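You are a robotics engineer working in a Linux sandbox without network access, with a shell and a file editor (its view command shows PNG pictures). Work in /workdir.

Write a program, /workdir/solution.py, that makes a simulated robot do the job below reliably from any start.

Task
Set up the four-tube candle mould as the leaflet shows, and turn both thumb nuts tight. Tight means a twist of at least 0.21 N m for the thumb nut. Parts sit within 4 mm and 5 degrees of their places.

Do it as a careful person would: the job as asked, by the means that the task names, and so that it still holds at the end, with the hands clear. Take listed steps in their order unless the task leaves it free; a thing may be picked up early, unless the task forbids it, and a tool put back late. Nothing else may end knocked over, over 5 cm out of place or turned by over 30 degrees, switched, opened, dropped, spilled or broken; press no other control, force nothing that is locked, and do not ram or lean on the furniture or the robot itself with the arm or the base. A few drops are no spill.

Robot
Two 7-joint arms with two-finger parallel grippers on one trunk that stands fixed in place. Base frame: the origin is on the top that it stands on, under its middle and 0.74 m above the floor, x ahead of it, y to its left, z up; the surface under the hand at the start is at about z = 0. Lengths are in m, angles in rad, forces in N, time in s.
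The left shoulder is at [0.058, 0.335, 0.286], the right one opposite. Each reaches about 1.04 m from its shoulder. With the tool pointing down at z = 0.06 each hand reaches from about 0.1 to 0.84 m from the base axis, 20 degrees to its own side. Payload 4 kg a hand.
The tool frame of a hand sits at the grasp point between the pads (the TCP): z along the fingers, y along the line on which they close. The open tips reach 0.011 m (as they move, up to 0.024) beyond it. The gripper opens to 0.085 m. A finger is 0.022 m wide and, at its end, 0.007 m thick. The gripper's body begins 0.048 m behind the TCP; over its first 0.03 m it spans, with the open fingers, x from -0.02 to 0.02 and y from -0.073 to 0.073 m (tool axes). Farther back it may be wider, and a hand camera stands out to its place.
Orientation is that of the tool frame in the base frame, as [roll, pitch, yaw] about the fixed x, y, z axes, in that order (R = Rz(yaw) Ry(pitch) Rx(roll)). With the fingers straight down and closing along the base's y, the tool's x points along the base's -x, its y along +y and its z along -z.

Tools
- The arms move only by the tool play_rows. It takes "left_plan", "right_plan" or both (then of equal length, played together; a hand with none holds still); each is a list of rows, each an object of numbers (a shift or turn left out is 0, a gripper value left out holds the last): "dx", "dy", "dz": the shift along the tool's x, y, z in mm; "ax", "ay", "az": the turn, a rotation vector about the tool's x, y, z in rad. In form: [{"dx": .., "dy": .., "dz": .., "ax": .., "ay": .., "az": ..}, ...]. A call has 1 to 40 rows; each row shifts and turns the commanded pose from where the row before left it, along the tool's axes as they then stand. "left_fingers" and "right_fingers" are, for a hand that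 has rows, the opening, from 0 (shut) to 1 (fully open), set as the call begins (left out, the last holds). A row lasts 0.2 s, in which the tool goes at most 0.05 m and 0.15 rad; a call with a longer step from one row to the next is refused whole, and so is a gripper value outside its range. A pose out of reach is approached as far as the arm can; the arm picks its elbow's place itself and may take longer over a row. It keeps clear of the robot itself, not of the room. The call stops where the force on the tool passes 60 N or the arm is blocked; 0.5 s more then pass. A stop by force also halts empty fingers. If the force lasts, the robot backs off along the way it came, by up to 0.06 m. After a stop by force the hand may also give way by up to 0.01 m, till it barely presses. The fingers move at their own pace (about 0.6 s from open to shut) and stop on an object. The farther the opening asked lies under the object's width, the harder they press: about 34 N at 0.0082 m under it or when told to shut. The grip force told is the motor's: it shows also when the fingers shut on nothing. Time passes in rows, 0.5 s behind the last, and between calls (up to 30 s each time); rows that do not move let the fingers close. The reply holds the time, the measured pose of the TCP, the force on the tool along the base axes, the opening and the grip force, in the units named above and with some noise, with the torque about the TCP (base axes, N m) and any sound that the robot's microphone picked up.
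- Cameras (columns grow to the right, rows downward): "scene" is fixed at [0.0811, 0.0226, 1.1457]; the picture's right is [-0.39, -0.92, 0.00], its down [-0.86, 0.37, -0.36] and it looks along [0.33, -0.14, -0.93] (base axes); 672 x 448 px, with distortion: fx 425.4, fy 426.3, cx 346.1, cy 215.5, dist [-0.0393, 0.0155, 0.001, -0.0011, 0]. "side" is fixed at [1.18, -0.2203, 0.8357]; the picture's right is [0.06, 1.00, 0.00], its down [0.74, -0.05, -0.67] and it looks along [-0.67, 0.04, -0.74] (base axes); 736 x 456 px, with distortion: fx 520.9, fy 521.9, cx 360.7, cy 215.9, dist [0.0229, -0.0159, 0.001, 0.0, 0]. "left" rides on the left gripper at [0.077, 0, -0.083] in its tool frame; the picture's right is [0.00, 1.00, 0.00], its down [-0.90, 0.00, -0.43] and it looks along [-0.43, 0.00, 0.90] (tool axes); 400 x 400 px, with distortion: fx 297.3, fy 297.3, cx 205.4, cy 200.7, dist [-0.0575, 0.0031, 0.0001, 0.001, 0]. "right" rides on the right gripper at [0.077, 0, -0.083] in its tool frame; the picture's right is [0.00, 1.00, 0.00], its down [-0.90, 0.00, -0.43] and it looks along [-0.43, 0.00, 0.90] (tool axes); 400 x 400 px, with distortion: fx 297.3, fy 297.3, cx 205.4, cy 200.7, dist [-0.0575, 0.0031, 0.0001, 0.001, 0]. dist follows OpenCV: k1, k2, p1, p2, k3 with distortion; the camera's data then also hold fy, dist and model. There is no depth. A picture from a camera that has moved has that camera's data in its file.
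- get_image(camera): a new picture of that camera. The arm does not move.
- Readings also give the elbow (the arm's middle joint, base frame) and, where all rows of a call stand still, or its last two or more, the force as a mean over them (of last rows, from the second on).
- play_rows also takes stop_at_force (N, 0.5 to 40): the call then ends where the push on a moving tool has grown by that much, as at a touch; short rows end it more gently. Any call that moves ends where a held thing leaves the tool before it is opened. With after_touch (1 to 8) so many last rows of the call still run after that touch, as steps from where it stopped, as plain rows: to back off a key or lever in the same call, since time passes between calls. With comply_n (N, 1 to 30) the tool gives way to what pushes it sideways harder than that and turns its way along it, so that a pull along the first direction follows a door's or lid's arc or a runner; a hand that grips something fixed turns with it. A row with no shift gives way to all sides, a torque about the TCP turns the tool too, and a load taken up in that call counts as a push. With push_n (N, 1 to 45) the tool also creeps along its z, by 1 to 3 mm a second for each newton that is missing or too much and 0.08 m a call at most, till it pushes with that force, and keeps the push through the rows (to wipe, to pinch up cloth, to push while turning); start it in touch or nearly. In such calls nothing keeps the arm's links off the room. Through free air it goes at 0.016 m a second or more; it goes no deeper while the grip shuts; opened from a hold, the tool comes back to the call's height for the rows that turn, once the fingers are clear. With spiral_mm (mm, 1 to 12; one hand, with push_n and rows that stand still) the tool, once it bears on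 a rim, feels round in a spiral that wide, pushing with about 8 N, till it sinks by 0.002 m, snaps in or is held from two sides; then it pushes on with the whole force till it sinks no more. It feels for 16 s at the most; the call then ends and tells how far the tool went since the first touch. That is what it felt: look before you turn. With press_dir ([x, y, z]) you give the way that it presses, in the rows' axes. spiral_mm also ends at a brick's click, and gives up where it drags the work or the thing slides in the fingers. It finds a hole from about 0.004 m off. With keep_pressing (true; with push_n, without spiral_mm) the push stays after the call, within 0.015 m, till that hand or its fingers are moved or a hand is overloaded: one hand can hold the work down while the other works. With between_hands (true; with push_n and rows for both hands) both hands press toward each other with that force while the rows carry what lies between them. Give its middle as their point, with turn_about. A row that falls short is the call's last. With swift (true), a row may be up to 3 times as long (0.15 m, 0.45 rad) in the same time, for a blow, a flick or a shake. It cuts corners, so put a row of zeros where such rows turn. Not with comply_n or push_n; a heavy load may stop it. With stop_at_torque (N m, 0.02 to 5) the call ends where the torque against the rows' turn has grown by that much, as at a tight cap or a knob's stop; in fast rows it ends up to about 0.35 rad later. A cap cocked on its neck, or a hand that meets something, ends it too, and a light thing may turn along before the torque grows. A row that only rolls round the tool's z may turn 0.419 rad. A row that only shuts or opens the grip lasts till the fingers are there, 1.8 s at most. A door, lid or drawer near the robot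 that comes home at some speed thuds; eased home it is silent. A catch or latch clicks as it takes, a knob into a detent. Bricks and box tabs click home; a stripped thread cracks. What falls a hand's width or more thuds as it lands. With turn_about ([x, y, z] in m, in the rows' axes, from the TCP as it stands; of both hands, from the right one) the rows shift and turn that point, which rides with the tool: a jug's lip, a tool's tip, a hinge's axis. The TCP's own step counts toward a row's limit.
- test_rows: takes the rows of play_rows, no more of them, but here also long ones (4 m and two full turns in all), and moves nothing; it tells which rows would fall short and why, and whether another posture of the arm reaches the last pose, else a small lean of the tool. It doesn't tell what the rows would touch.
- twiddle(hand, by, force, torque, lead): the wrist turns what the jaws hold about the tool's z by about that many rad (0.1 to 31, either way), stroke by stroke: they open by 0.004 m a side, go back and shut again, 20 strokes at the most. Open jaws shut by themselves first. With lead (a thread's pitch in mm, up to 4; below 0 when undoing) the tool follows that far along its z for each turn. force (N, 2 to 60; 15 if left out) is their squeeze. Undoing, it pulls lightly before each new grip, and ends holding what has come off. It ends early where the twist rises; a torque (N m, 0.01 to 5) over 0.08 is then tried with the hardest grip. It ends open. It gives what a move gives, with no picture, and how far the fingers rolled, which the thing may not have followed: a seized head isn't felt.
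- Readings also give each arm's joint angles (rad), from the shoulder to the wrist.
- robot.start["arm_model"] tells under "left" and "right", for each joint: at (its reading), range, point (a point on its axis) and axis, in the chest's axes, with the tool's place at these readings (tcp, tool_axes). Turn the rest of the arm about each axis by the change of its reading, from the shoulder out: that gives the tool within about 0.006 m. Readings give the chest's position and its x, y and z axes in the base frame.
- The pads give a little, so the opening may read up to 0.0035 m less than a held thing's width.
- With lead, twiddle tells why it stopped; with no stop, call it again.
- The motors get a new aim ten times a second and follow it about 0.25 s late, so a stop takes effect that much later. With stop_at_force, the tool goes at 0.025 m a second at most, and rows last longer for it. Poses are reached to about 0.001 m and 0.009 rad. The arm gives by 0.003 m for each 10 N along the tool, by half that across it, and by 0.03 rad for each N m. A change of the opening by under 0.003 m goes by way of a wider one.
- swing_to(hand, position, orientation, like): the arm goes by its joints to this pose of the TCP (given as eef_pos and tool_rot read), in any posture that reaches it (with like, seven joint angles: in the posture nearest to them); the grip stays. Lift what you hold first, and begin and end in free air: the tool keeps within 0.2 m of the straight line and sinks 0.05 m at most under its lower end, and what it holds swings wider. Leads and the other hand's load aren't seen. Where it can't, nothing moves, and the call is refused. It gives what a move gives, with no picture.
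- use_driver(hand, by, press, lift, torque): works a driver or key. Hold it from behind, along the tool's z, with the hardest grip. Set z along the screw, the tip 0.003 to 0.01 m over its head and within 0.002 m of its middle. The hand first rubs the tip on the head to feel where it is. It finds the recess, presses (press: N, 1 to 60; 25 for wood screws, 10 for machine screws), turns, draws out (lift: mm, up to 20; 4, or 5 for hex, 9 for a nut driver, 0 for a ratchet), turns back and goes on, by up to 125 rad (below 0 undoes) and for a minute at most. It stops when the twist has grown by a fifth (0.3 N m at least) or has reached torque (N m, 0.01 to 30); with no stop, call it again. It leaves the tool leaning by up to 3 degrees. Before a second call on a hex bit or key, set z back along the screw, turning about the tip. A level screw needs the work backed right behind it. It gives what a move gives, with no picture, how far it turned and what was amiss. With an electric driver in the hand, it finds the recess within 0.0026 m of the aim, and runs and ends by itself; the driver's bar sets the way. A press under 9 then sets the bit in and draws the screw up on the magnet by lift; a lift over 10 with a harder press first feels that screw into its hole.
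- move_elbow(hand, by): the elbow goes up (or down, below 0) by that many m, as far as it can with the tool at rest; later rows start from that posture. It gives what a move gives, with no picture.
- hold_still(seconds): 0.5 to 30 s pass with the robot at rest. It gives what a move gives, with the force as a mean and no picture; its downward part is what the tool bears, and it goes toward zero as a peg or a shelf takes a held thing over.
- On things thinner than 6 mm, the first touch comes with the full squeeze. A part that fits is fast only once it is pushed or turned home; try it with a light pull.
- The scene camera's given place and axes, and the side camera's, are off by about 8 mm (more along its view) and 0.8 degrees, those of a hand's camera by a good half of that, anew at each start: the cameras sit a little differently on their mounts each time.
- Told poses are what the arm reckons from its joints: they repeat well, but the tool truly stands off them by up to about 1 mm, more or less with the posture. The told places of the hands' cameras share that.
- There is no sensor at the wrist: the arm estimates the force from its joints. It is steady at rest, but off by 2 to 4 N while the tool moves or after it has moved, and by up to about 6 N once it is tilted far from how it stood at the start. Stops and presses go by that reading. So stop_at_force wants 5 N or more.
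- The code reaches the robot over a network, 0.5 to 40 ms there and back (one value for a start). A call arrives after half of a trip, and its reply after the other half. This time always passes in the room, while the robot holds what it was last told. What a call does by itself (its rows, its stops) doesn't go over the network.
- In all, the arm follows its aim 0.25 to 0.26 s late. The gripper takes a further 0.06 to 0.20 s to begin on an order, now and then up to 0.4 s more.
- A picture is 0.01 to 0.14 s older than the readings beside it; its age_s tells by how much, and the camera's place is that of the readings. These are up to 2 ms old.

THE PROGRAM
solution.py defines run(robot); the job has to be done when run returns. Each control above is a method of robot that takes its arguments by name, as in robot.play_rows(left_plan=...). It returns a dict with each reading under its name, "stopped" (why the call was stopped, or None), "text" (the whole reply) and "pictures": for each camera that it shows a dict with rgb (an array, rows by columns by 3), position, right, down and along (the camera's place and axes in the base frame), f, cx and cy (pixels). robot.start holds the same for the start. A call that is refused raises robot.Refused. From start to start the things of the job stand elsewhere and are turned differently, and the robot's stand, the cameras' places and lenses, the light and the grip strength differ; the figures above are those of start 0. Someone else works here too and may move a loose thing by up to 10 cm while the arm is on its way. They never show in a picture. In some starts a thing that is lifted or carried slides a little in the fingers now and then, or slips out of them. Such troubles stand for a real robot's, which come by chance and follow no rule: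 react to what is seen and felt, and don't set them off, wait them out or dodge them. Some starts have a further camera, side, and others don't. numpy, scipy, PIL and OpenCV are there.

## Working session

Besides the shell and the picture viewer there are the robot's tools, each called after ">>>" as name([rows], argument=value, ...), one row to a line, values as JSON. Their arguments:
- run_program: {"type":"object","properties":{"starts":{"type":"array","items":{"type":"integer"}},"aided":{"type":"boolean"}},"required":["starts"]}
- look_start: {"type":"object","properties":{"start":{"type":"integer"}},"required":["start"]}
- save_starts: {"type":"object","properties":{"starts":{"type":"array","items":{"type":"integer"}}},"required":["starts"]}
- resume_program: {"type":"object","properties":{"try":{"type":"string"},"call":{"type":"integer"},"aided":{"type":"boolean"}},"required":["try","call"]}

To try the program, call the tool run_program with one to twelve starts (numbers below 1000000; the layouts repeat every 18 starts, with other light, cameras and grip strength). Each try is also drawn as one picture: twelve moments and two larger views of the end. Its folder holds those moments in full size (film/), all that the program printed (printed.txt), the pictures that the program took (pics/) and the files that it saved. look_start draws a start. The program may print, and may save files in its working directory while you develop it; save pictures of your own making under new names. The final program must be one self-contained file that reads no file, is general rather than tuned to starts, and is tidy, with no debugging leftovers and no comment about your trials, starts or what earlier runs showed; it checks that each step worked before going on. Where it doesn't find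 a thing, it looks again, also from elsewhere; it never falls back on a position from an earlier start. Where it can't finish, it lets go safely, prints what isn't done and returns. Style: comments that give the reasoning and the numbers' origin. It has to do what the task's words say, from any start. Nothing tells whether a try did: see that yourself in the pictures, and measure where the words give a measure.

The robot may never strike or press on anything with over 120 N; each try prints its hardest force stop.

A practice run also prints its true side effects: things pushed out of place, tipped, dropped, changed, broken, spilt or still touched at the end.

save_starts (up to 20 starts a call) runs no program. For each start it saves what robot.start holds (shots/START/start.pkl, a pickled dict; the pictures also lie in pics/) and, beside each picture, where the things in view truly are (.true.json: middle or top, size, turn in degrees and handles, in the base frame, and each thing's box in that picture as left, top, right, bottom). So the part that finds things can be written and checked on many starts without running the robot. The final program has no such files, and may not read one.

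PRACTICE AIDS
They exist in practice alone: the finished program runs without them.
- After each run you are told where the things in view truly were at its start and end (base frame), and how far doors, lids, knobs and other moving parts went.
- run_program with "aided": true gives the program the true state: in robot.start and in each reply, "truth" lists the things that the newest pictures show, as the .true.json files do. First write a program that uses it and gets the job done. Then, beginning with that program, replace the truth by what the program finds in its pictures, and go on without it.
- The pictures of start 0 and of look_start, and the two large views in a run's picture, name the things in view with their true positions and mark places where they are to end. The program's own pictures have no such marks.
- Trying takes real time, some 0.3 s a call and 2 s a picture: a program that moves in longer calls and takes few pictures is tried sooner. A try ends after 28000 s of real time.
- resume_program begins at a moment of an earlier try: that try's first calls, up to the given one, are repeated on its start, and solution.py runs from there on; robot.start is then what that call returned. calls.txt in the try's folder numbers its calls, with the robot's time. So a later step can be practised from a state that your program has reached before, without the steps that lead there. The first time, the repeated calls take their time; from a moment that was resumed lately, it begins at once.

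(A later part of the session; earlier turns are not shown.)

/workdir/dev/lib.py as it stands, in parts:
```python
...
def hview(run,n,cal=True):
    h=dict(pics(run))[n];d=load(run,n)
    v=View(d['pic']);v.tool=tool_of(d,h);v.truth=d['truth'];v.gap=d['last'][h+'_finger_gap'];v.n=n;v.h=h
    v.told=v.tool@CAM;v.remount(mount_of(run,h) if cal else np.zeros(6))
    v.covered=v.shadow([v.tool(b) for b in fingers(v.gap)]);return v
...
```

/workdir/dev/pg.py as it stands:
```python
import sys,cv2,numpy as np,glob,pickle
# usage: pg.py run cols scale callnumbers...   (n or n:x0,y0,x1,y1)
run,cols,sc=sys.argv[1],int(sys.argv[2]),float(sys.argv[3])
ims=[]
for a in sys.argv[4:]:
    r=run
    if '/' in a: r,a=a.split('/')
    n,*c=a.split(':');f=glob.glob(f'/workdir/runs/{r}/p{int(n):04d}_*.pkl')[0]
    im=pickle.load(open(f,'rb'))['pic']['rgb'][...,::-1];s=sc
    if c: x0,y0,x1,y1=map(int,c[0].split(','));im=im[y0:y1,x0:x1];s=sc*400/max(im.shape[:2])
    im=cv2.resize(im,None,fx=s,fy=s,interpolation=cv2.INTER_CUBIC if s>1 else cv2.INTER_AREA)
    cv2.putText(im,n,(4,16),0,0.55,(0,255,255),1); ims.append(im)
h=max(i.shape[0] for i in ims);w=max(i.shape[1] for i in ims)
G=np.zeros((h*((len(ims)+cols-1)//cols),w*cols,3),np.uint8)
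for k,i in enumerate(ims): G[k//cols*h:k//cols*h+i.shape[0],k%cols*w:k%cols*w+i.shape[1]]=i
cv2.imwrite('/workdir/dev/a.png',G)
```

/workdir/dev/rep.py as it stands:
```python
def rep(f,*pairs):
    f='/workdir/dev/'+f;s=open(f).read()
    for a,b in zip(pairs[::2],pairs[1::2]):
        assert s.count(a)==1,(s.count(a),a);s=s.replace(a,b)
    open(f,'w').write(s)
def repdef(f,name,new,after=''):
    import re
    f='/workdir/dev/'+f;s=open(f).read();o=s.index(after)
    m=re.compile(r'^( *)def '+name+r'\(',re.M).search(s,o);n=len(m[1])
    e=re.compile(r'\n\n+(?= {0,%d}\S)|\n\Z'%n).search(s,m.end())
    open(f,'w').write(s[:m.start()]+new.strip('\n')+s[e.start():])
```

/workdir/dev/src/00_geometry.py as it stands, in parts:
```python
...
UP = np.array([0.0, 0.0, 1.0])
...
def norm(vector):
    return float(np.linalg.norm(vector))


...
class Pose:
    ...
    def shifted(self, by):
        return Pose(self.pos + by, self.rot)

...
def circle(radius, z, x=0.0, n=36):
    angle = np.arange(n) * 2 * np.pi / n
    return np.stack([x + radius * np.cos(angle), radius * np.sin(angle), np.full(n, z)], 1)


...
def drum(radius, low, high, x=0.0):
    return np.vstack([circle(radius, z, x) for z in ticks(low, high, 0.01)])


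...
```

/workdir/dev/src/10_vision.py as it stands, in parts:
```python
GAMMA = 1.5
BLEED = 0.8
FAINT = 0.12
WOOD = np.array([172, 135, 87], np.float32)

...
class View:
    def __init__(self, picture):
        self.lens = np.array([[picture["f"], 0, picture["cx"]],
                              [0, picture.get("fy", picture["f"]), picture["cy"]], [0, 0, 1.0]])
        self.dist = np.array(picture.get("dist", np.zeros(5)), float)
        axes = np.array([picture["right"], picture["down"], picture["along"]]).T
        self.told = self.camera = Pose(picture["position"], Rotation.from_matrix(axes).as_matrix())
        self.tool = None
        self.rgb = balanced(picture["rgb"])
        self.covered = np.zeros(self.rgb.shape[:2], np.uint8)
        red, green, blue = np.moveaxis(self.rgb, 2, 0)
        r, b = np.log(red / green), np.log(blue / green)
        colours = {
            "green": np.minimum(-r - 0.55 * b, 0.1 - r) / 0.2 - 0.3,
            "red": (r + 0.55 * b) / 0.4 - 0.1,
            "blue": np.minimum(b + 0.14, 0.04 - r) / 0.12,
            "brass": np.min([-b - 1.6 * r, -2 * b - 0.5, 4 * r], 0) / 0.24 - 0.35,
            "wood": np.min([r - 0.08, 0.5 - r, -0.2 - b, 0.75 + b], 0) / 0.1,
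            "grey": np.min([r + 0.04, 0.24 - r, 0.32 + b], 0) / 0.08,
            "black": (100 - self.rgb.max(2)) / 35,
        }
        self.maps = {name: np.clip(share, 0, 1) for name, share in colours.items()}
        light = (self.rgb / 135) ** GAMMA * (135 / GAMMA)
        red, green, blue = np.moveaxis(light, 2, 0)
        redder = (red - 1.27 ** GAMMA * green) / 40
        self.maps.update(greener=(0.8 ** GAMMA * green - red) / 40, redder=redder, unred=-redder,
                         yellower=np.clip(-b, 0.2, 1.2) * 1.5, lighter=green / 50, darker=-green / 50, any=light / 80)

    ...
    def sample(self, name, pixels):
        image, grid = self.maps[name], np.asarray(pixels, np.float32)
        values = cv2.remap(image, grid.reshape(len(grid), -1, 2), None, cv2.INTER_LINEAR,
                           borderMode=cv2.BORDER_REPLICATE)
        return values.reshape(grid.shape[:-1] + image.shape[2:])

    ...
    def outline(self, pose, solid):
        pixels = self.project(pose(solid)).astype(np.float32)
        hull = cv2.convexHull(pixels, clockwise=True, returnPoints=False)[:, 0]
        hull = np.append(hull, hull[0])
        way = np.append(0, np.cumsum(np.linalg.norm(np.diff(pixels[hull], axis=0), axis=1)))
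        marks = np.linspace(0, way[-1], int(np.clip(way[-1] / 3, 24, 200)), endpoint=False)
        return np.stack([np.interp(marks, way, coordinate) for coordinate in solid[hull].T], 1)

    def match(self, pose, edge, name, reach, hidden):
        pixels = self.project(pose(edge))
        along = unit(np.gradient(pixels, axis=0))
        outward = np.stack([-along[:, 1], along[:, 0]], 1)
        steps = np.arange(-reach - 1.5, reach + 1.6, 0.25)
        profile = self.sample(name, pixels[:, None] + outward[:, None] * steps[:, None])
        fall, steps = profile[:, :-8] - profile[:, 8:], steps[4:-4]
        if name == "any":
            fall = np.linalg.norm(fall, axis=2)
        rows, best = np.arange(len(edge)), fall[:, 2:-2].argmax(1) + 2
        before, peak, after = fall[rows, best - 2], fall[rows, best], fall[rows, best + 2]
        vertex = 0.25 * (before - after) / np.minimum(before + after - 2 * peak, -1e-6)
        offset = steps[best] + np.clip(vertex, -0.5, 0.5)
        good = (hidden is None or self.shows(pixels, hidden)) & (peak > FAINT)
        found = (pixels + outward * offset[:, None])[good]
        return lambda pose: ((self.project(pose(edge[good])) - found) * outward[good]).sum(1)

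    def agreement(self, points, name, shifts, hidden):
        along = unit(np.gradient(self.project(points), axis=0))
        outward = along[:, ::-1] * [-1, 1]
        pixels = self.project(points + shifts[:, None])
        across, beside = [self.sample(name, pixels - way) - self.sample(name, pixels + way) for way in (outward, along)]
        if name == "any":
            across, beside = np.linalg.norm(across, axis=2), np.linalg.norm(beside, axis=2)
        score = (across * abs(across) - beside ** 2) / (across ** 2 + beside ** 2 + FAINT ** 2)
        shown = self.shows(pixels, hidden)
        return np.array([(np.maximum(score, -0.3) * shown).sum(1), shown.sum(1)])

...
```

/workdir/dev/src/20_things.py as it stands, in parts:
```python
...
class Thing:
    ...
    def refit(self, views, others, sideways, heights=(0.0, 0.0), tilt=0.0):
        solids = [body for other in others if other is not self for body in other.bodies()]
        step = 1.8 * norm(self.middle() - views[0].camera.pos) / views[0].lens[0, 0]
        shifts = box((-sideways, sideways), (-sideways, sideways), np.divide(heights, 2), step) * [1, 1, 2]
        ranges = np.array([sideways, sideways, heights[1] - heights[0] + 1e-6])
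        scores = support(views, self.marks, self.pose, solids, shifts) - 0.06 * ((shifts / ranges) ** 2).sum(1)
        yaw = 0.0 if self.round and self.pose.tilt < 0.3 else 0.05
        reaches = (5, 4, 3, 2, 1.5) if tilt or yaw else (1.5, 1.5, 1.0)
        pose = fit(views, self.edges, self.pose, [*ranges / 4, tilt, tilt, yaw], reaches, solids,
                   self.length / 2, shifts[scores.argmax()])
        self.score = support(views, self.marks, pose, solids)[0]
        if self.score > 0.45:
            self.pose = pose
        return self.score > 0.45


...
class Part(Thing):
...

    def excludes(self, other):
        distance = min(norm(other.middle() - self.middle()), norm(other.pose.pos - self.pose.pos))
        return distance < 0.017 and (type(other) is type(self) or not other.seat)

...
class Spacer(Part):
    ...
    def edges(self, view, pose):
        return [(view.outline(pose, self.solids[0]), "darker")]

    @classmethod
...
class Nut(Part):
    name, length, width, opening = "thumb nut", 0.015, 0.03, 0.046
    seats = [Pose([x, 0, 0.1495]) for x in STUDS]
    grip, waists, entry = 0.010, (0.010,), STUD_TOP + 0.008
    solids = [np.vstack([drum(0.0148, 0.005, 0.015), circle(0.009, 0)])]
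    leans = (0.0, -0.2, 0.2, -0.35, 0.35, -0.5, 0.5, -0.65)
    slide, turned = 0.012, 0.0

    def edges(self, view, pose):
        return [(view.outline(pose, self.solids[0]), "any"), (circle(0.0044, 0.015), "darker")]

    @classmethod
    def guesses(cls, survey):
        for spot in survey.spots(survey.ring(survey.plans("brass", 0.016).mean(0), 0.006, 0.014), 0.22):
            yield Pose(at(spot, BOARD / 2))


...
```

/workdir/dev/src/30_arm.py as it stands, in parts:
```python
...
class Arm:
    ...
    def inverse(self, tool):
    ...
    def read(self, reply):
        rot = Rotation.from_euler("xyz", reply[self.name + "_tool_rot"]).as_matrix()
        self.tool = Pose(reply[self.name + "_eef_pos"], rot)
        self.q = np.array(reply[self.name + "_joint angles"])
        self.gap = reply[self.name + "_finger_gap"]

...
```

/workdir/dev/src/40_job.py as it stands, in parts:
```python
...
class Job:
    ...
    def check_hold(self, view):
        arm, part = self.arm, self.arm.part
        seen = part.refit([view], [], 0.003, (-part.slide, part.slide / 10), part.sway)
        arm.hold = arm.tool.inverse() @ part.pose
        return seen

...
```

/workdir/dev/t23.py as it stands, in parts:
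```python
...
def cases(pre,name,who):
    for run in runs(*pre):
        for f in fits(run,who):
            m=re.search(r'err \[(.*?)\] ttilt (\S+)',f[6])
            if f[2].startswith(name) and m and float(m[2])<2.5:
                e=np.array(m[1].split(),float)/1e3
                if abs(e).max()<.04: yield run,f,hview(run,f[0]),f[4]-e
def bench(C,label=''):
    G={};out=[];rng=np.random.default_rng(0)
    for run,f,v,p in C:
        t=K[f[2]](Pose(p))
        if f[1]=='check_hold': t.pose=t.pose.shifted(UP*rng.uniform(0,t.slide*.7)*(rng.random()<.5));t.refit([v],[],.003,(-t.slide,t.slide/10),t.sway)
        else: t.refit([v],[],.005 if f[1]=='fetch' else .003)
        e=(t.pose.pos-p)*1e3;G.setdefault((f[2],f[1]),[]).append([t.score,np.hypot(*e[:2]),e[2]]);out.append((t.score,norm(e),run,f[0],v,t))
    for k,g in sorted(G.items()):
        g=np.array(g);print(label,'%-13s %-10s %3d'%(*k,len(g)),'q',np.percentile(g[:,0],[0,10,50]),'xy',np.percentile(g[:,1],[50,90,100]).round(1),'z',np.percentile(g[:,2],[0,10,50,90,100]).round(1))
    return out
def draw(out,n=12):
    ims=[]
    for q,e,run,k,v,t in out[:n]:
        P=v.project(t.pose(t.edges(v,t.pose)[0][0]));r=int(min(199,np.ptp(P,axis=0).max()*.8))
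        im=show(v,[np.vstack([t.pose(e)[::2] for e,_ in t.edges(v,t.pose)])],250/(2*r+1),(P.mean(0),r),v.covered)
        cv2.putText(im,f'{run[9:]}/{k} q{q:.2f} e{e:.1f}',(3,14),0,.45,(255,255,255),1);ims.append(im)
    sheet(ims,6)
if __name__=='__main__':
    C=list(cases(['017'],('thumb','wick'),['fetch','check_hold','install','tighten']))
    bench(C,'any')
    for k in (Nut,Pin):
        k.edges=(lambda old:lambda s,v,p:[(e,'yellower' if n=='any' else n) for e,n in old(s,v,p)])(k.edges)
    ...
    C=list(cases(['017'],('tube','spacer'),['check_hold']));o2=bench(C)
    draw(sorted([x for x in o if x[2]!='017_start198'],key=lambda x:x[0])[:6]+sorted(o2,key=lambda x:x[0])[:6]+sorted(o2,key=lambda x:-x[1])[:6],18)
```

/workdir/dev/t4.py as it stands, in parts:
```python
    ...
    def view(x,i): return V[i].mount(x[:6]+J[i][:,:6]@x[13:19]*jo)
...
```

View /workdir/dev/a.png

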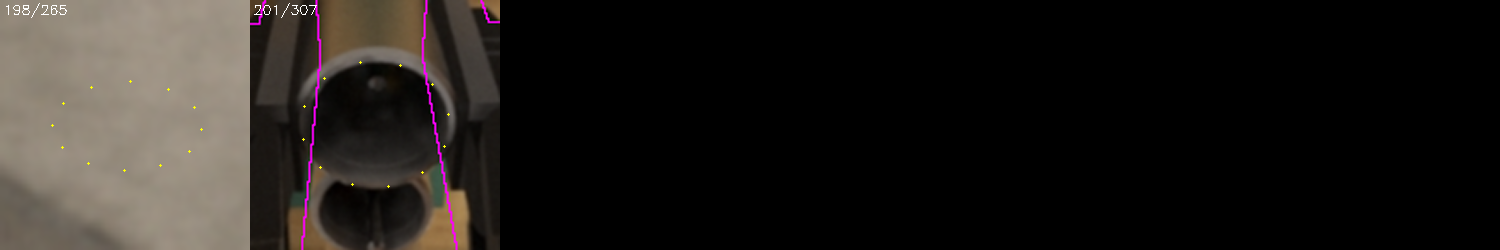

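```bash
cd /workdir/dev && export OMP_NUM_THREADS=1 && python3 - <<'EOF'
from rep import *
rep('t23.py','yield run,f,hview(run,f[0]),f[4]-e','yield run,f,f[4]-e','''    for run,f,v,p in C:
''','''    for run,f,p in C:
        v=hview(run,f[0])
''','run,f[0],v,t))','run,f[0],t))','''    for q,e,run,k,v,t in out[:n]:
''','''    for q,e,run,k,t in out[:n]:
        v=hview(run,k)
''')
EOF
rm a.png; python3 t23.py
```

```text
any thumb nut     check_hold  71 q [0.49 0.66 0.76] xy [1.1 2.2 3.1] z [-2.4 -2.1 -1.1 -0.4  0.1]
any thumb nut     fetch       72 q [0.13 0.3  0.68] xy [0.8 1.3 2. ] z [-0. -0. -0.  0.  0.]
any thumb nut     install      6 q [0.65 0.66 0.68] xy [0.7 1.3 1.7] z [-0. -0. -0. -0.  0.]
any thumb nut     tighten      1 q [0.48 0.48 0.48] xy [0.6 0.6 0.6] z [-0. -0. -0. -0. -0.]
any wick pin      check_hold  26 q [0.   0.68 0.8 ] xy [1.  1.9 2.3] z [-0. -0.  0.  0.  0.]
any wick pin      fetch       52 q [0.72 0.8  0.83] xy [0.7 1.3 2. ] z [-0. -0.  0.  0.  0.]
any wick pin      install     24 q [0.73 0.79 0.84] xy [0.9 1.4 1.5] z [-0. -0.  0.  0.  0.]
yel thumb nut     check_hold  71 q [0.47 0.58 0.79] xy [3.4 4.8 5.9] z [-5.6 -4.8 -3.2 -1.3 -0.8]
yel thumb nut     fetch       72 q [0.44 0.71 0.82] xy [1.  1.5 2. ] z [-0. -0. -0.  0.  0.]
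yel thumb nut     install      6 q [0.64 0.67 0.77] xy [0.8 1.6 1.8] z [-0. -0. -0. -0. -0.]
yel thumb nut     tighten      1 q [0.6 0.6 0.6] xy [1. 1. 1.] z [-0. -0. -0. -0. -0.]
yel wick pin      check_hold  26 q [0.4  0.84 0.92] xy [0.7 1.4 2.1] z [-0. -0.  0.  0.  0.]
yel wick pin      fetch       52 q [0.61 0.83 0.92] xy [1.  1.6 2.1] z [-0. -0. -0. -0.  0.]
yel wick pin      install     24 q [0.82 0.9  0.92] xy [1.4 2.3 2.7] z [-0. -0. -0. -0.  0.]
 spacer sleeve check_hold  48 q [0.52 0.63 0.9 ] xy [0.6 1.  1.6] z [-14.   -1.4  -0.1   1.4  12.4]
 tube          check_hold  81 q [0.46 0.68 0.83] xy [0.6 1.  1.2] z [-2.7 -1.   0.7  2.3  3.5]
```

View /workdir/dev/a.png

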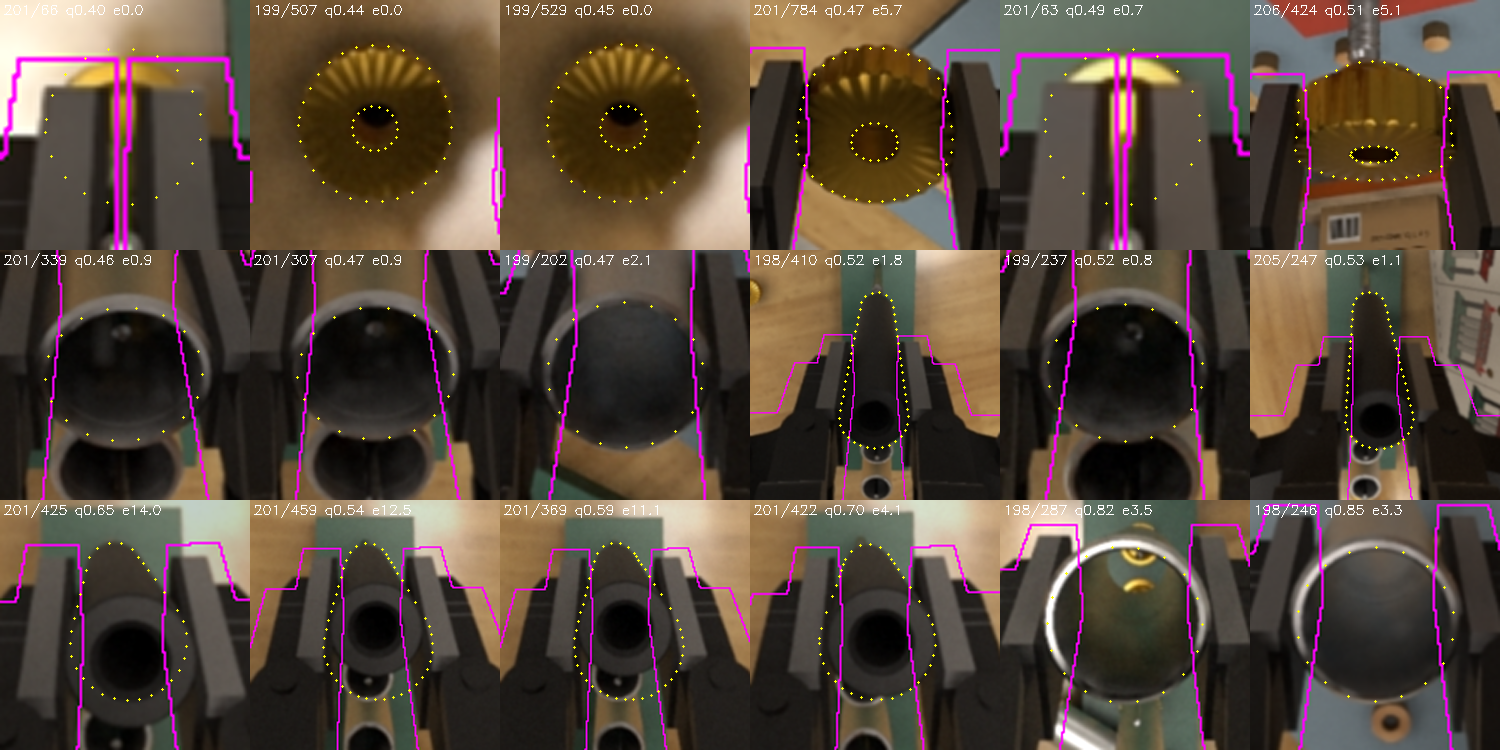

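```bash
cd /workdir/dev && export OMP_NUM_THREADS=1 && cat > e1.py <<'EOF'
from rep import *
J='src/40_job.py';A='src/30_arm.py';T='src/20_things.py';V='src/10_vision.py'
rep(V,'FAINT = 0.12\n','','yellower=np.clip(-b, 0.2, 1.2) * 1.5, lighter=','faint=0.02 + green / 1000, lighter=',
'(peak > FAINT)','(peak > self.sample("faint", pixels))','+ FAINT ** 2)','+ self.sample("faint", pixels) ** 2)','BLEED = 0.8','BLEED = 0.5')
rep(T,'drum(0.0148, 0.005, 0.015)','drum(0.0146, 0.005, 0.015)','np.array([sideways, sideways, heights[1] - heights[0] + 1e-6])','np.array([sideways, sideways, heights[1] - heights[0]]) + 1e-6',
'''        return [(view.outline(pose, self.solids[0]), "darker")]
''','''        bore = [(circle(0.0052, 0.117), "darker")] if norm(view.camera.pos - pose(UP * 0.2)) < 0.08 else []
        return [(view.outline(pose, self.solids[0]), "darker")] + bore
''','''    def excludes(self''','''    def refit_held(self, view):
        held = self.pose
        if self.slide and self.refit([view], [], 0.0, (-self.slide, 0.002)) and norm(self.pose.pos - held.pos) < 0.002:
            self.pose = held
        return self.refit([view], [], 0.003, tilt=self.sway)

    def excludes(self''')
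rep(J,'part.refit([view], [], 0.003, (-part.slide, part.slide / 10), part.sway)','part.refit_held(view)')
rep('t23.py','t.pose=t.pose.shifted(UP*rng.uniform(0,t.slide*.7)*(rng.random()<.5));t.refit([v],[],.003,(-t.slide,t.slide/10),t.sway)',
 't.pose=t.pose.shifted(UP*rng.uniform(0,t.slide*.7)*(rng.random()<.5)-v.tool.rot[:,1]*v.tool.inverse()(t.pose(UP*t.grip))[1]);t.refit_held(v)')
s=open('t23.py').read();s=s[:s.index("if __name__")]+'''if __name__=='__main__':
    o=bench(cases(sys.argv[1:],('thumb','wick','tube','spacer','top'),['fetch','check_hold','tighten']))
    draw(sorted([x for x in o if x[0]>.25 or type(x[4]) not in (Nut,Pin)],key=lambda x:x[0])[:18:3]+sorted(o,key=lambda x:-x[1])[:6])
''';open('t23.py','w').write(s)
EOF
python3 e1.py; python3 t23.py 017;  python3 t19.py 017 | cut -c1-150 | sed 's/017_start//'
```

```text
 spacer sleeve check_hold  48 q [0.58 0.65 0.76] xy [0.8 1.7 2.7] z [-3.7 -2.2  0.   1.2  5.4]
 spacer sleeve fetch       30 q [0.82 0.88 0.96] xy [0.8 1.3 1.4] z [-0. -0. -0.  0.  0.]
 thumb nut     check_hold  71 q [0.56 0.67 0.81] xy [0.5 1.1 2.5] z [-2.2 -0.6 -0.   0.3  1.2]
 thumb nut     fetch       72 q [0.13 0.3  0.74] xy [0.8 1.3 2. ] z [-0. -0. -0.  0.  0.]
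 thumb nut     tighten      1 q [0.73 0.73 0.73] xy [0.6 0.6 0.6] z [0. 0. 0. 0. 0.]
 top plate     check_hold  25 q [0. 0. 0.] xy [0.2 0.5 0.7] z [-0.   0.   0.6  7.   7.7]
 top plate     fetch       14 q [0. 0. 0.] xy [0. 0. 0.] z [0. 0. 0. 0. 0.]
 tube          check_hold  81 q [0.52 0.68 0.84] xy [0.6 1.3 1.8] z [-4.1 -1.1 -0.   1.2  2.7]
 tube          fetch       54 q [0.81 0.9  0.94] xy [0.6 1.  1.4] z [-0. -0. -0. -0.  0.]
 wick pin      check_hold  26 q [0.14 0.78 0.88] xy [1.  1.9 2.3] z [-0. -0. -0.  0.  0.]
 wick pin      fetch       52 q [0.73 0.86 0.89] xy [0.7 1.2 2. ] z [-0. -0.  0.  0.  0.]
198 [78, 80, 82] MISSED mould tube [0.677, -0.349, 0.069] 0 []
198 [230, 232, 234] MISSED mould tube [0.583, 0.043, 0.032] 90 [('tube', 0.14, 0), ('tube', 0.09, 0)]
198 [256, 258, 260] FALSE tube [582.34  55.4   15.29] tilt 86 q 0.48 d 21 doubt 0.00
198 [256, 258, 260] MISSED mould tube [0.583, 0.043, 0.032] 90 [('tube', 0.48, 86)]
198 [269, 271, 273] MISSED mould tube [0.583, 0.043, 0.032] 90 []
198 [392, 394, 396] FALSE tube [ 327.62 -220.63   54.6 ] tilt 0 q 0.89 d 234 doubt 1.00
199 [38, 40, 42] FALSE spacer sleeve [ 555.51 -182.55   17.52] tilt 89 q 0.49 d 451 doubt 0.00
199 [38, 40, 42] FALSE spacer sleeve [ 567.3  -161.73   17.8 ] tilt 90 q 0.48 d 442 doubt 0.00
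199 [38, 40, 42] FALSE spacer sleeve [ 579.37 -138.69   17.32] tilt 91 q 0.47 d 432 doubt 0.00
199 [216, 218, 220] FALSE spacer sleeve [346.86  77.61   8.71] tilt 94 q 0.56 d 129 doubt 0.00
199 [216, 218, 220] FALSE spacer sleeve [397.58 111.33   8.17] tilt 89 q 0.64 d 142 doubt 0.00
199 [216, 218, 220] FALSE spacer sleeve [367.48  91.49   8.28] tilt 91 q 0.64 d 131 doubt 0.00
199 [246, 248, 250] FALSE spacer sleeve [365.    89.27   7.59] tilt 89 q 0.49 d 131 doubt 0.00
199 [246, 248, 250] FALSE spacer sleeve [345.07  76.45   7.24] tilt 89 q 0.48 d 130 doubt 0.00
199 [451, 453, 455] FALSE thumb nut [608.95  18.77 157.13] tilt 0 q 0.55 d 211 doubt 0.00
199 [465, 467, 469] FALSE thumb nut [608.17  18.8  155.46] tilt 0 q 0.50 d 171 doubt 0.00
201 [226, 228, 230] FALSE tube [ 327.63 -227.83   54.27] tilt 0 q 0.86 d 199 doubt 1.00
201 [226, 228, 230] FALSE spacer sleeve [315.45 162.53  14.09] tilt 89 q 0.50 d 132 doubt 0.00
near miss spacer sleeve lying 11 q [0.39 0.39 0.41 0.61] [0. 0. 0. 0.] [0. 0. 0. 0.]
near miss tube  6 q [0.48 0.48 0.67 0.8 ] [0. 0. 0. 0.] [0. 0. 0. 0.]
near miss tube lying 41 q [0.38 0.4  0.46 0.57] [0. 0. 0. 0.] [0. 0. 0. 0.]
spacer sleeve  18 q [0.92 0.94 0.96 0.98] [-0.08  0.48 -0.72  0.  ] [0.68 0.46 0.7  0.  ]
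thumb nut  86 q [0.52 0.69 0.8  0.94] [0.35 0.36 0.02 0.  ] [0.71 0.72 1.09 0.  ]
top plate  18 q [0.88 0.89 0.96 0.97] [0.04 0.44 1.25 0.  ] [0.82 0.38 0.82 0.  ]
tube  46 q [0.57 0.78 0.88 0.94] [0.28 0.13 1.12 0.  ] [0.58 0.53 1.2  0.  ]
tube lying 2 q [0.48 0.49 0.53 0.58] [-0.75 -1.72 -4.94  0.89] [0.6  1.02 2.44 0.05]
wick pin  31 q [0.55 0.81 0.86 0.92] [0.38 0.22 2.92 0.  ] [0.67 0.67 1.9  0.  ]
```

```bash
cd /workdir/dev && f(){ ./sg $1 $2 $3 | grep -v -e '>> [^s]' -e '{n: [0-9]*} p [^S]*$' -e 'f: [01].[0-9][0-9]' -e 'f: 1.0' -e 'TROUBLE [ir][ne]s[t]' -e 'swing.* g [382][0-9]' -e track_base -e survey | sed 's/ thumb nut//; s/ wick pin//; s/ tilt 0.[0-9] / /; s/ d \[[^]]*\]//'; }; f 017_start198 46 125 | head -40; ./sg 017_start201 0 999 | grep -B75 -m1 'top plate does not go' | grep -e sf: -e FIT | sed 's/{sf.*} p//' | cut -c1-110 | head -14
```

```text
 FIT fetch q 0.85 at [662.3 -230.9 16.] err [0.3 0.1 5.] ttilt 0.0
#48 [102] r {sf: 9, n: 11} p [657.6 -231.4 143.4] g 19.6 0.1
#49 [104] r {f: 0.0, n: 3} p [657.6 -231.3 143.3] g 3.2 27.1
#53 [115] swing r {} p [460.9 -32.2 321.9] g 3.2 27.2
#56 [124] r {sf: 7, n: 38} p [461.3 -31.6 151.4] g 3.2 27.3 STOP
 FIT check_hold q 0.68 at [456.9 -30.1 23.8] err [0.7 -0.3 -0.2] ttilt 0.0
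#60 [127] r {sf: 9, n: 6} p [457.4 -25.9 141.2] g 3.2 27.1 STOP
 FIT install q 0.87 at [453.2 -25. 9.] err [1.2 -1. 0.] ttilt 0.0
<< install cpu 0.3 
<< plan cpu 0.1 (right, pick tilt 0.20 yaw 0.00 put tilt 0.20 yaw 2.50)
#64 [139] swing r {} p [709.5 -188.2 220.9] g 16.8 0.0
 FIT fetch q 0.87 at [712.2 -188.1 14.8] err [0.2 -0.1 3.8] ttilt 0.0
 FIT fetch q 0.83 at [712.6 -187.9 14.8] err [0.6 0.1 3.8] ttilt 0.0
#70 [145] r {sf: 9, n: 11} p [709.4 -188.1 141.9] g 20.0 0.1
#71 [147] r {f: 0.0, n: 3} p [709.4 -188. 142.] g 3.2 26.9
#74 [151] r {n: 7} p [708.3 -187.7 324.4] g 0.0 25.3 STOP: the held thing left the tool
!! TROUBLE fetch the is not between the fingers
#76 [155] swing r {} p [651.5 -119.1 346.5] g 14.0 0.0
<< plan cpu 0.1 (right, pick tilt 0.20 yaw -0.00 put tilt 0.20 yaw 2.50)
 FIT fetch q 0.85 at [713. -187.8 16.1] err [1. 0.2 5.1] ttilt 0.0
 FIT fetch q 0.82 at [712.9 -188.2 16.1] err [0.9 -0.2 5.1] ttilt 0.0
#89 [171] r {sf: 9, n: 11} p [709.6 -188.4 143.1] g 20.4 0.1
#90 [173] r {f: 0.0, n: 3} p [709.5 -188.4 143.7] g 3.2 27.6
#94 [184] swing r {} p [492.1 -13.7 322.7] g 3.2 27.7
#97 [192] r {sf: 7, n: 38} p [493. -13.7 151.4] g 3.2 27.1 STOP
 FIT check_hold q 0.68 at [490.5 -11.9 24.] err [0.4 -0.2 0.] ttilt 0.0
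#101 [196] r {sf: 9, n: 6} p [488.2 -6.6 141.4] g 3.2 27.6 STOP
 FIT install q 0.80 at [486.5 -5.7 9.] err [1.5 -0.7 0.] ttilt 0.0
<< install cpu 0.3 
<< plan cpu 0.1 (right, pick tilt 0.20 yaw -0.39 put tilt 0.20 yaw 0.53)
#105 [207] swing r {} p [608.9 -273.2 220.8] g 16.8 0.0
 FIT fetch q 0.87 at [612.3 -274.1 16.5] err [0.3 -0.1 5.5] ttilt 0.0
 FIT fetch q 0.85 at [612.1 -273.8 16.5] err [0.1 0.2 5.5] ttilt 0.0
#111 [213] r {sf: 9, n: 11} p [609.1 -272.8 143.7] g 20.0 0.1
#112 [215] r {f: 0.0, n: 3} p [608.9 -272.8 143.5] g 3.2 27.5
#116 [221] swing r {} p [551.7 25. 321.7] g 3.2 27.3
#119 [230] r {sf: 7, n: 39} p [550.6 23.7 151.3] g 3.2 26.9 STOP
 FIT check_hold q 0.82 at [551.7 24.8 24.] err [-1.6 -1. 0.] ttilt 1.0
#123 [233] r {sf: 9, n: 6} p [551. 33.6 141.5] g 3.2 27.1 STOP
 FIT fetch top plate q 0.96 at [298.7 168.9 21.7] d [0.3 -0.3 -0.] tilt 0.0 err [-0.3 -0.1 0.7] ttilt 0.0 dyaw
 FIT fetch top plate q 0.73 at [299.2 169. 21.7] d [0.5 0.1 -0.] tilt 0.0 err [0.2 -0. 0.7] ttilt 0.0 dyaw -0.
#510 [812] r  [299.4 168.2 36.7] g 72.2 0.1
 FIT check_hold top plate q 0.82 at [298.7 167.9 202.5] d [0.2 -0.9 -0.9] tilt 0.2 err [-0.3 -0.1 0.5] ttilt 0
 FIT check_hold top plate q 0.74 at [480.5 -24. 202.6] d [0. 0. 0.1] tilt 0.1 err [-0.4 -0. -0.4] ttilt 0.0 dy
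#519 [823] r  [480.8 -24.1 189.9] g 51.9 29.2
 FIT check_hold top plate q 0.77 at [480.3 -24.6 173.6] d [-0. -0. -0.] tilt 0.1 err [0.3 0.5 0.6] ttilt 0.0 d
#522 [826] r  [480.9 -24.6 158.2] g 51.9 29.7 STOP
 FIT check_hold top plate q 0.56 at [480. -25.5 144.1] d [-0.7 -0.8 -1.4] tilt 0.2 err [-0. -0.5 -1.9] ttilt 1
#526 [829] r  [481.7 -23.3 158.8] g 51.9 29.4 STOP
#529 [831] r  [481.7 -23.4 158.7] g 51.9 29.9 STOP
#532 [834] r  [481.6 -23.3 158.7] g 51.9 30.2 STOP
#535 [837] r  [481.7 -23.2 158.7] g 51.9 29.8 STOP
#538 [839] r  [481.6 -23.4 158.6] g 51.9 29.1 STOP
```

```bash
cd /workdir/dev && ./sg 017_start198 0 999 | grep -B7 'TROUBLE.*out of the' | grep -v '>> ' | cut -c1-120 | head -20; for s in 198 199 201 205 206 207; do echo -n "$s: "; ./sg 017_start$s 0 999 | awk '/>> insert.*top plate/{on=1;printf "| "} /<< install|TROUBLE/{on=0} on&&/STOP/{printf "%s ",$(NF-4)} /FIT install top/{print $0}' | sed 's/]//g; s/FIT.*err/err/'; done; grep -h -m3 '#52[69] ' ../runs/017_start201/log.txt | cut -c1-200;  python3 pg.py 017_start201 3 1.2 520 524 545 2>&1 | tail -1
```

```text
#156 [280] r {f: 0.0, n: 3} p [720.9 -303.9 116.3] g 27.2 32.1
#157 [281] r {n: 1} p [720.9 -303.9 116.3] g 27.2 31.9
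#158 [282] r {n: 5} p [721.4 -304.6 142.4] g 27.2 31.4
#159 [285] r {n: 7} p [720.7 -302.9 299.9] g 27.2 31.6
 FIT check_hold tube q 0.98 at [727. -305.4 191.2] d [-0.4 0.1 -4.3] tilt 0.0 err [-0. -0.4 -0.8] ttilt 0.0
#161 [286] r {n: 2} p [720.7 -302.8 304.2] g 27.2 31.9
!! TROUBLE insert a pose is out of the right arms reach
!! TROUBLE install a pose is out of the right arms reach
--
#241 [426] r {sf: 9, n: 11} p [821.8 -221.1 115.7] g 44.0 0.0
#242 [428] r {f: 0.0, n: 3} p [821.9 -220.8 116.7] g 26.8 31.7
#243 [429] r {n: 1} p [821.9 -220.8 116.7] g 26.8 32.1
#244 [430] r {n: 5} p [821.7 -220.8 141.4] g 26.8 32.0
#245 [432] r {n: 7} p [817.3 -222.3 299.3] g 26.8 32.1
 FIT check_hold tube q 0.85 at [823. -222.6 194.9] d [0.2 -0.4 0.4] tilt 0.1 err [0.1 -0.5 2.9] ttilt 0.0
!! TROUBLE insert a pose is out of the right arms reach
!! TROUBLE install a pose is out of the right arms reach
198: | 154.  err [-2.6 -1.8 -0.8 ttilt 0.0 dyaw -0.57
199: | 152.6  err [-1.4 -2.3 -2.5 ttilt 0.0 dyaw -0.22
201: | 158.2 158.8 158.7 158.7 158.7 158.6 158.5 158.6 158.5 158.9 158.7 158.7 158.4 159.1 158.4 158.3 158.6 158.4 | 157.8  err [-2.5 -3. -2.1 ttilt 0.0 dyaw 0.43
205: | 155.2  err [-0.4 1.4 -0. ttilt 0.0 dyaw 0.25
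206: | 151.6  err [0.2 0. 1. ttilt 0.0 dyaw -0.49
207: | 154.  err [-0.9 1.4 0.6 ttilt 0.0 dyaw -0.18
#526 [829] play_ r {'stop_at_force': 9, 'n': 5} p [481.7 -23.3 158.8] r [-3.14   0.003  0.845] F [-1.4 -1.2 -0.5] M [-0.09 -0.53  0.04] g 51.9 29.4 stopped in row 4 (right hand): the force on the tool
#529 [831] play_ r {'stop_at_force': 9, 'n': 5} p [481.7 -23.4 158.7] r [ 3.136 -0.002  0.845] F [-0.6 -2.   1.2] M [-0.23 -0.27  0.13] g 51.9 29.9 stopped in row 4 (right hand): the force on the tool
IndexError: list index out of range
```

```bash
cd /workdir/dev && N=$(grep PIC ../runs/017_start201/log.txt | tr -d '#' | awk '$1>=520&&$1<=625{printf "%s ",$1}'); echo $N; set -- $N; python3 pg.py 017_start201 3 1.2 $2 $3 $4
```

```text
520 524 543 565 580 587 589 591 594 596 603 605 608 613 619 621
```

View /workdir/dev/a.png

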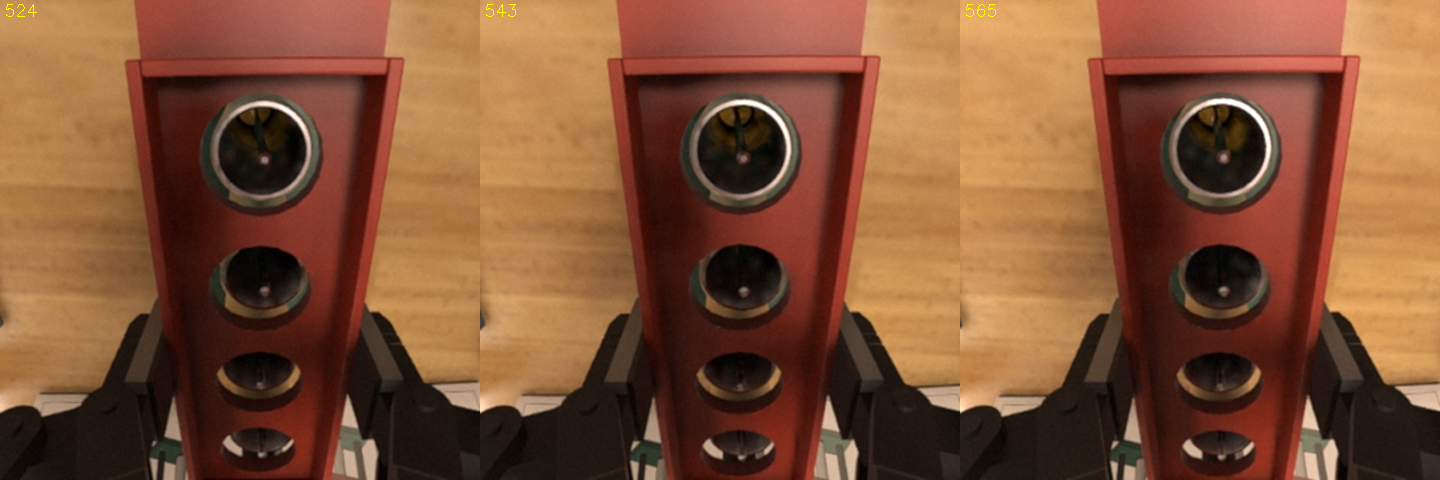

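```bash
cd /workdir/dev && grep -E '^#(52[5-9]|53[0-8]|55[0-6]) ' ../runs/017_start201/log.txt | sed -e 's/  */ /g; s/ r \[[^]]*\]//; s/ g 5.*//; s/play_ r//; s/stop_at_force/sf/' | cut -c1-120
```

```text
#525 [828]  {'n': 1} p [481.8 -23.2 162.6] F [-1. -2.8 -0.6] M [ 0.12 -0.49 0.05]
#526 [829]  {'sf': 9, 'n': 5} p [481.7 -23.3 158.8] F [-1.4 -1.2 -0.5] M [-0.09 -0.53 0.04]
#527 [830]  {'n': 1} p [481.7 -23.2 162. ] F [ 0.8 -2.3 -1.9] M [-0.05 -0.34 0.01]
#528 [830]  {'n': 1} p [481.7 -23.3 160.9] F [ 0.3 -3.3 -0.6] M [-0.02 -0.31 0.03]
#529 [831]  {'sf': 9, 'n': 5} p [481.7 -23.4 158.7] F [-0.6 -2. 1.2] M [-0.23 -0.27 0.13]
#530 [832]  {'n': 1} p [481.7 -23.3 160.8] F [-1.6 -2.8 -0.9] M [-0.17 -0.44 0.04]
#531 [833]  {'n': 1} p [481.7 -23.3 160.7] F [-0.7 -4.2 1.7] M [-0.29 -0.33 0.29]
#532 [834]  {'sf': 9, 'n': 4} p [481.6 -23.3 158.7] F [-3.1 -2.9 0.6] M [-0.27 -0.57 0.07]
#533 [835]  {'n': 1} p [481.9 -23.3 160.7] F [-1. -3.7 -2.4] M [-0.06 -0.66 0.43]
#534 [836]  {'n': 1} p [481.7 -23. 160.7] F [ 0.4 -4. 1.1] M [-0.2 -0.51 0.41]
#535 [837]  {'sf': 9, 'n': 4} p [481.7 -23.2 158.7] F [ 1.2 -2.8 1.7] M [-0.17 -0.29 0.24]
#536 [837]  {'n': 1} p [481.3 -22.9 161.5] F [-0.1 -3.4 -1.9] M [ 0.06 -0.63 0.42]
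#537 [838]  {'n': 1} p [481.4 -23. 161.4] F [ 1.8 -2.7 -0.4] M [-0.06 -0.45 0.39]
#538 [839]  {'sf': 9, 'n': 4} p [481.6 -23.4 158.6] F [ 1. -2.5 -1.3] M [-0.05 -0.16 0.17]
#550 [848]  {'n': 1} p [481.6 -23.1 161.9] F [-1.7 -3.6 0.5] M [ 0.02 -0.19 0.13]
#551 [850]  {'sf': 9, 'n': 5} p [481.8 -23.2 158.9] F [-0.4 -2.1 -0.1] M [ 0.08 -0.22 0.15]
#552 [850]  {'n': 1} p [481.6 -23.1 160.5] F [-0.9 -4.2 -2.8] M [ 0.12 -0.32 0.1 ]
#553 [851]  {'n': 1} p [481.1 -22.5 160.6] F [ 0.5 -4.1 2. ] M [-0.07 -0.32 0.15]
#554 [852]  {'sf': 9, 'n': 5} p [481.7 -23.1 158.7] F [-1.1 -0.6 -0.9] M [ 0.18 -0.17 0.12]
#555 [853]  {'n': 1} p [481.8 -23. 161.9] F [-0.8 -1. -2.4] M [ 0.25 -0.11 0.04]
#556 [854]  {'n': 1} p [480.6 -24.4 161.9] F [ 3.2 -2.7 -2. ] M [ 0.39 -0.03 0.15]
```

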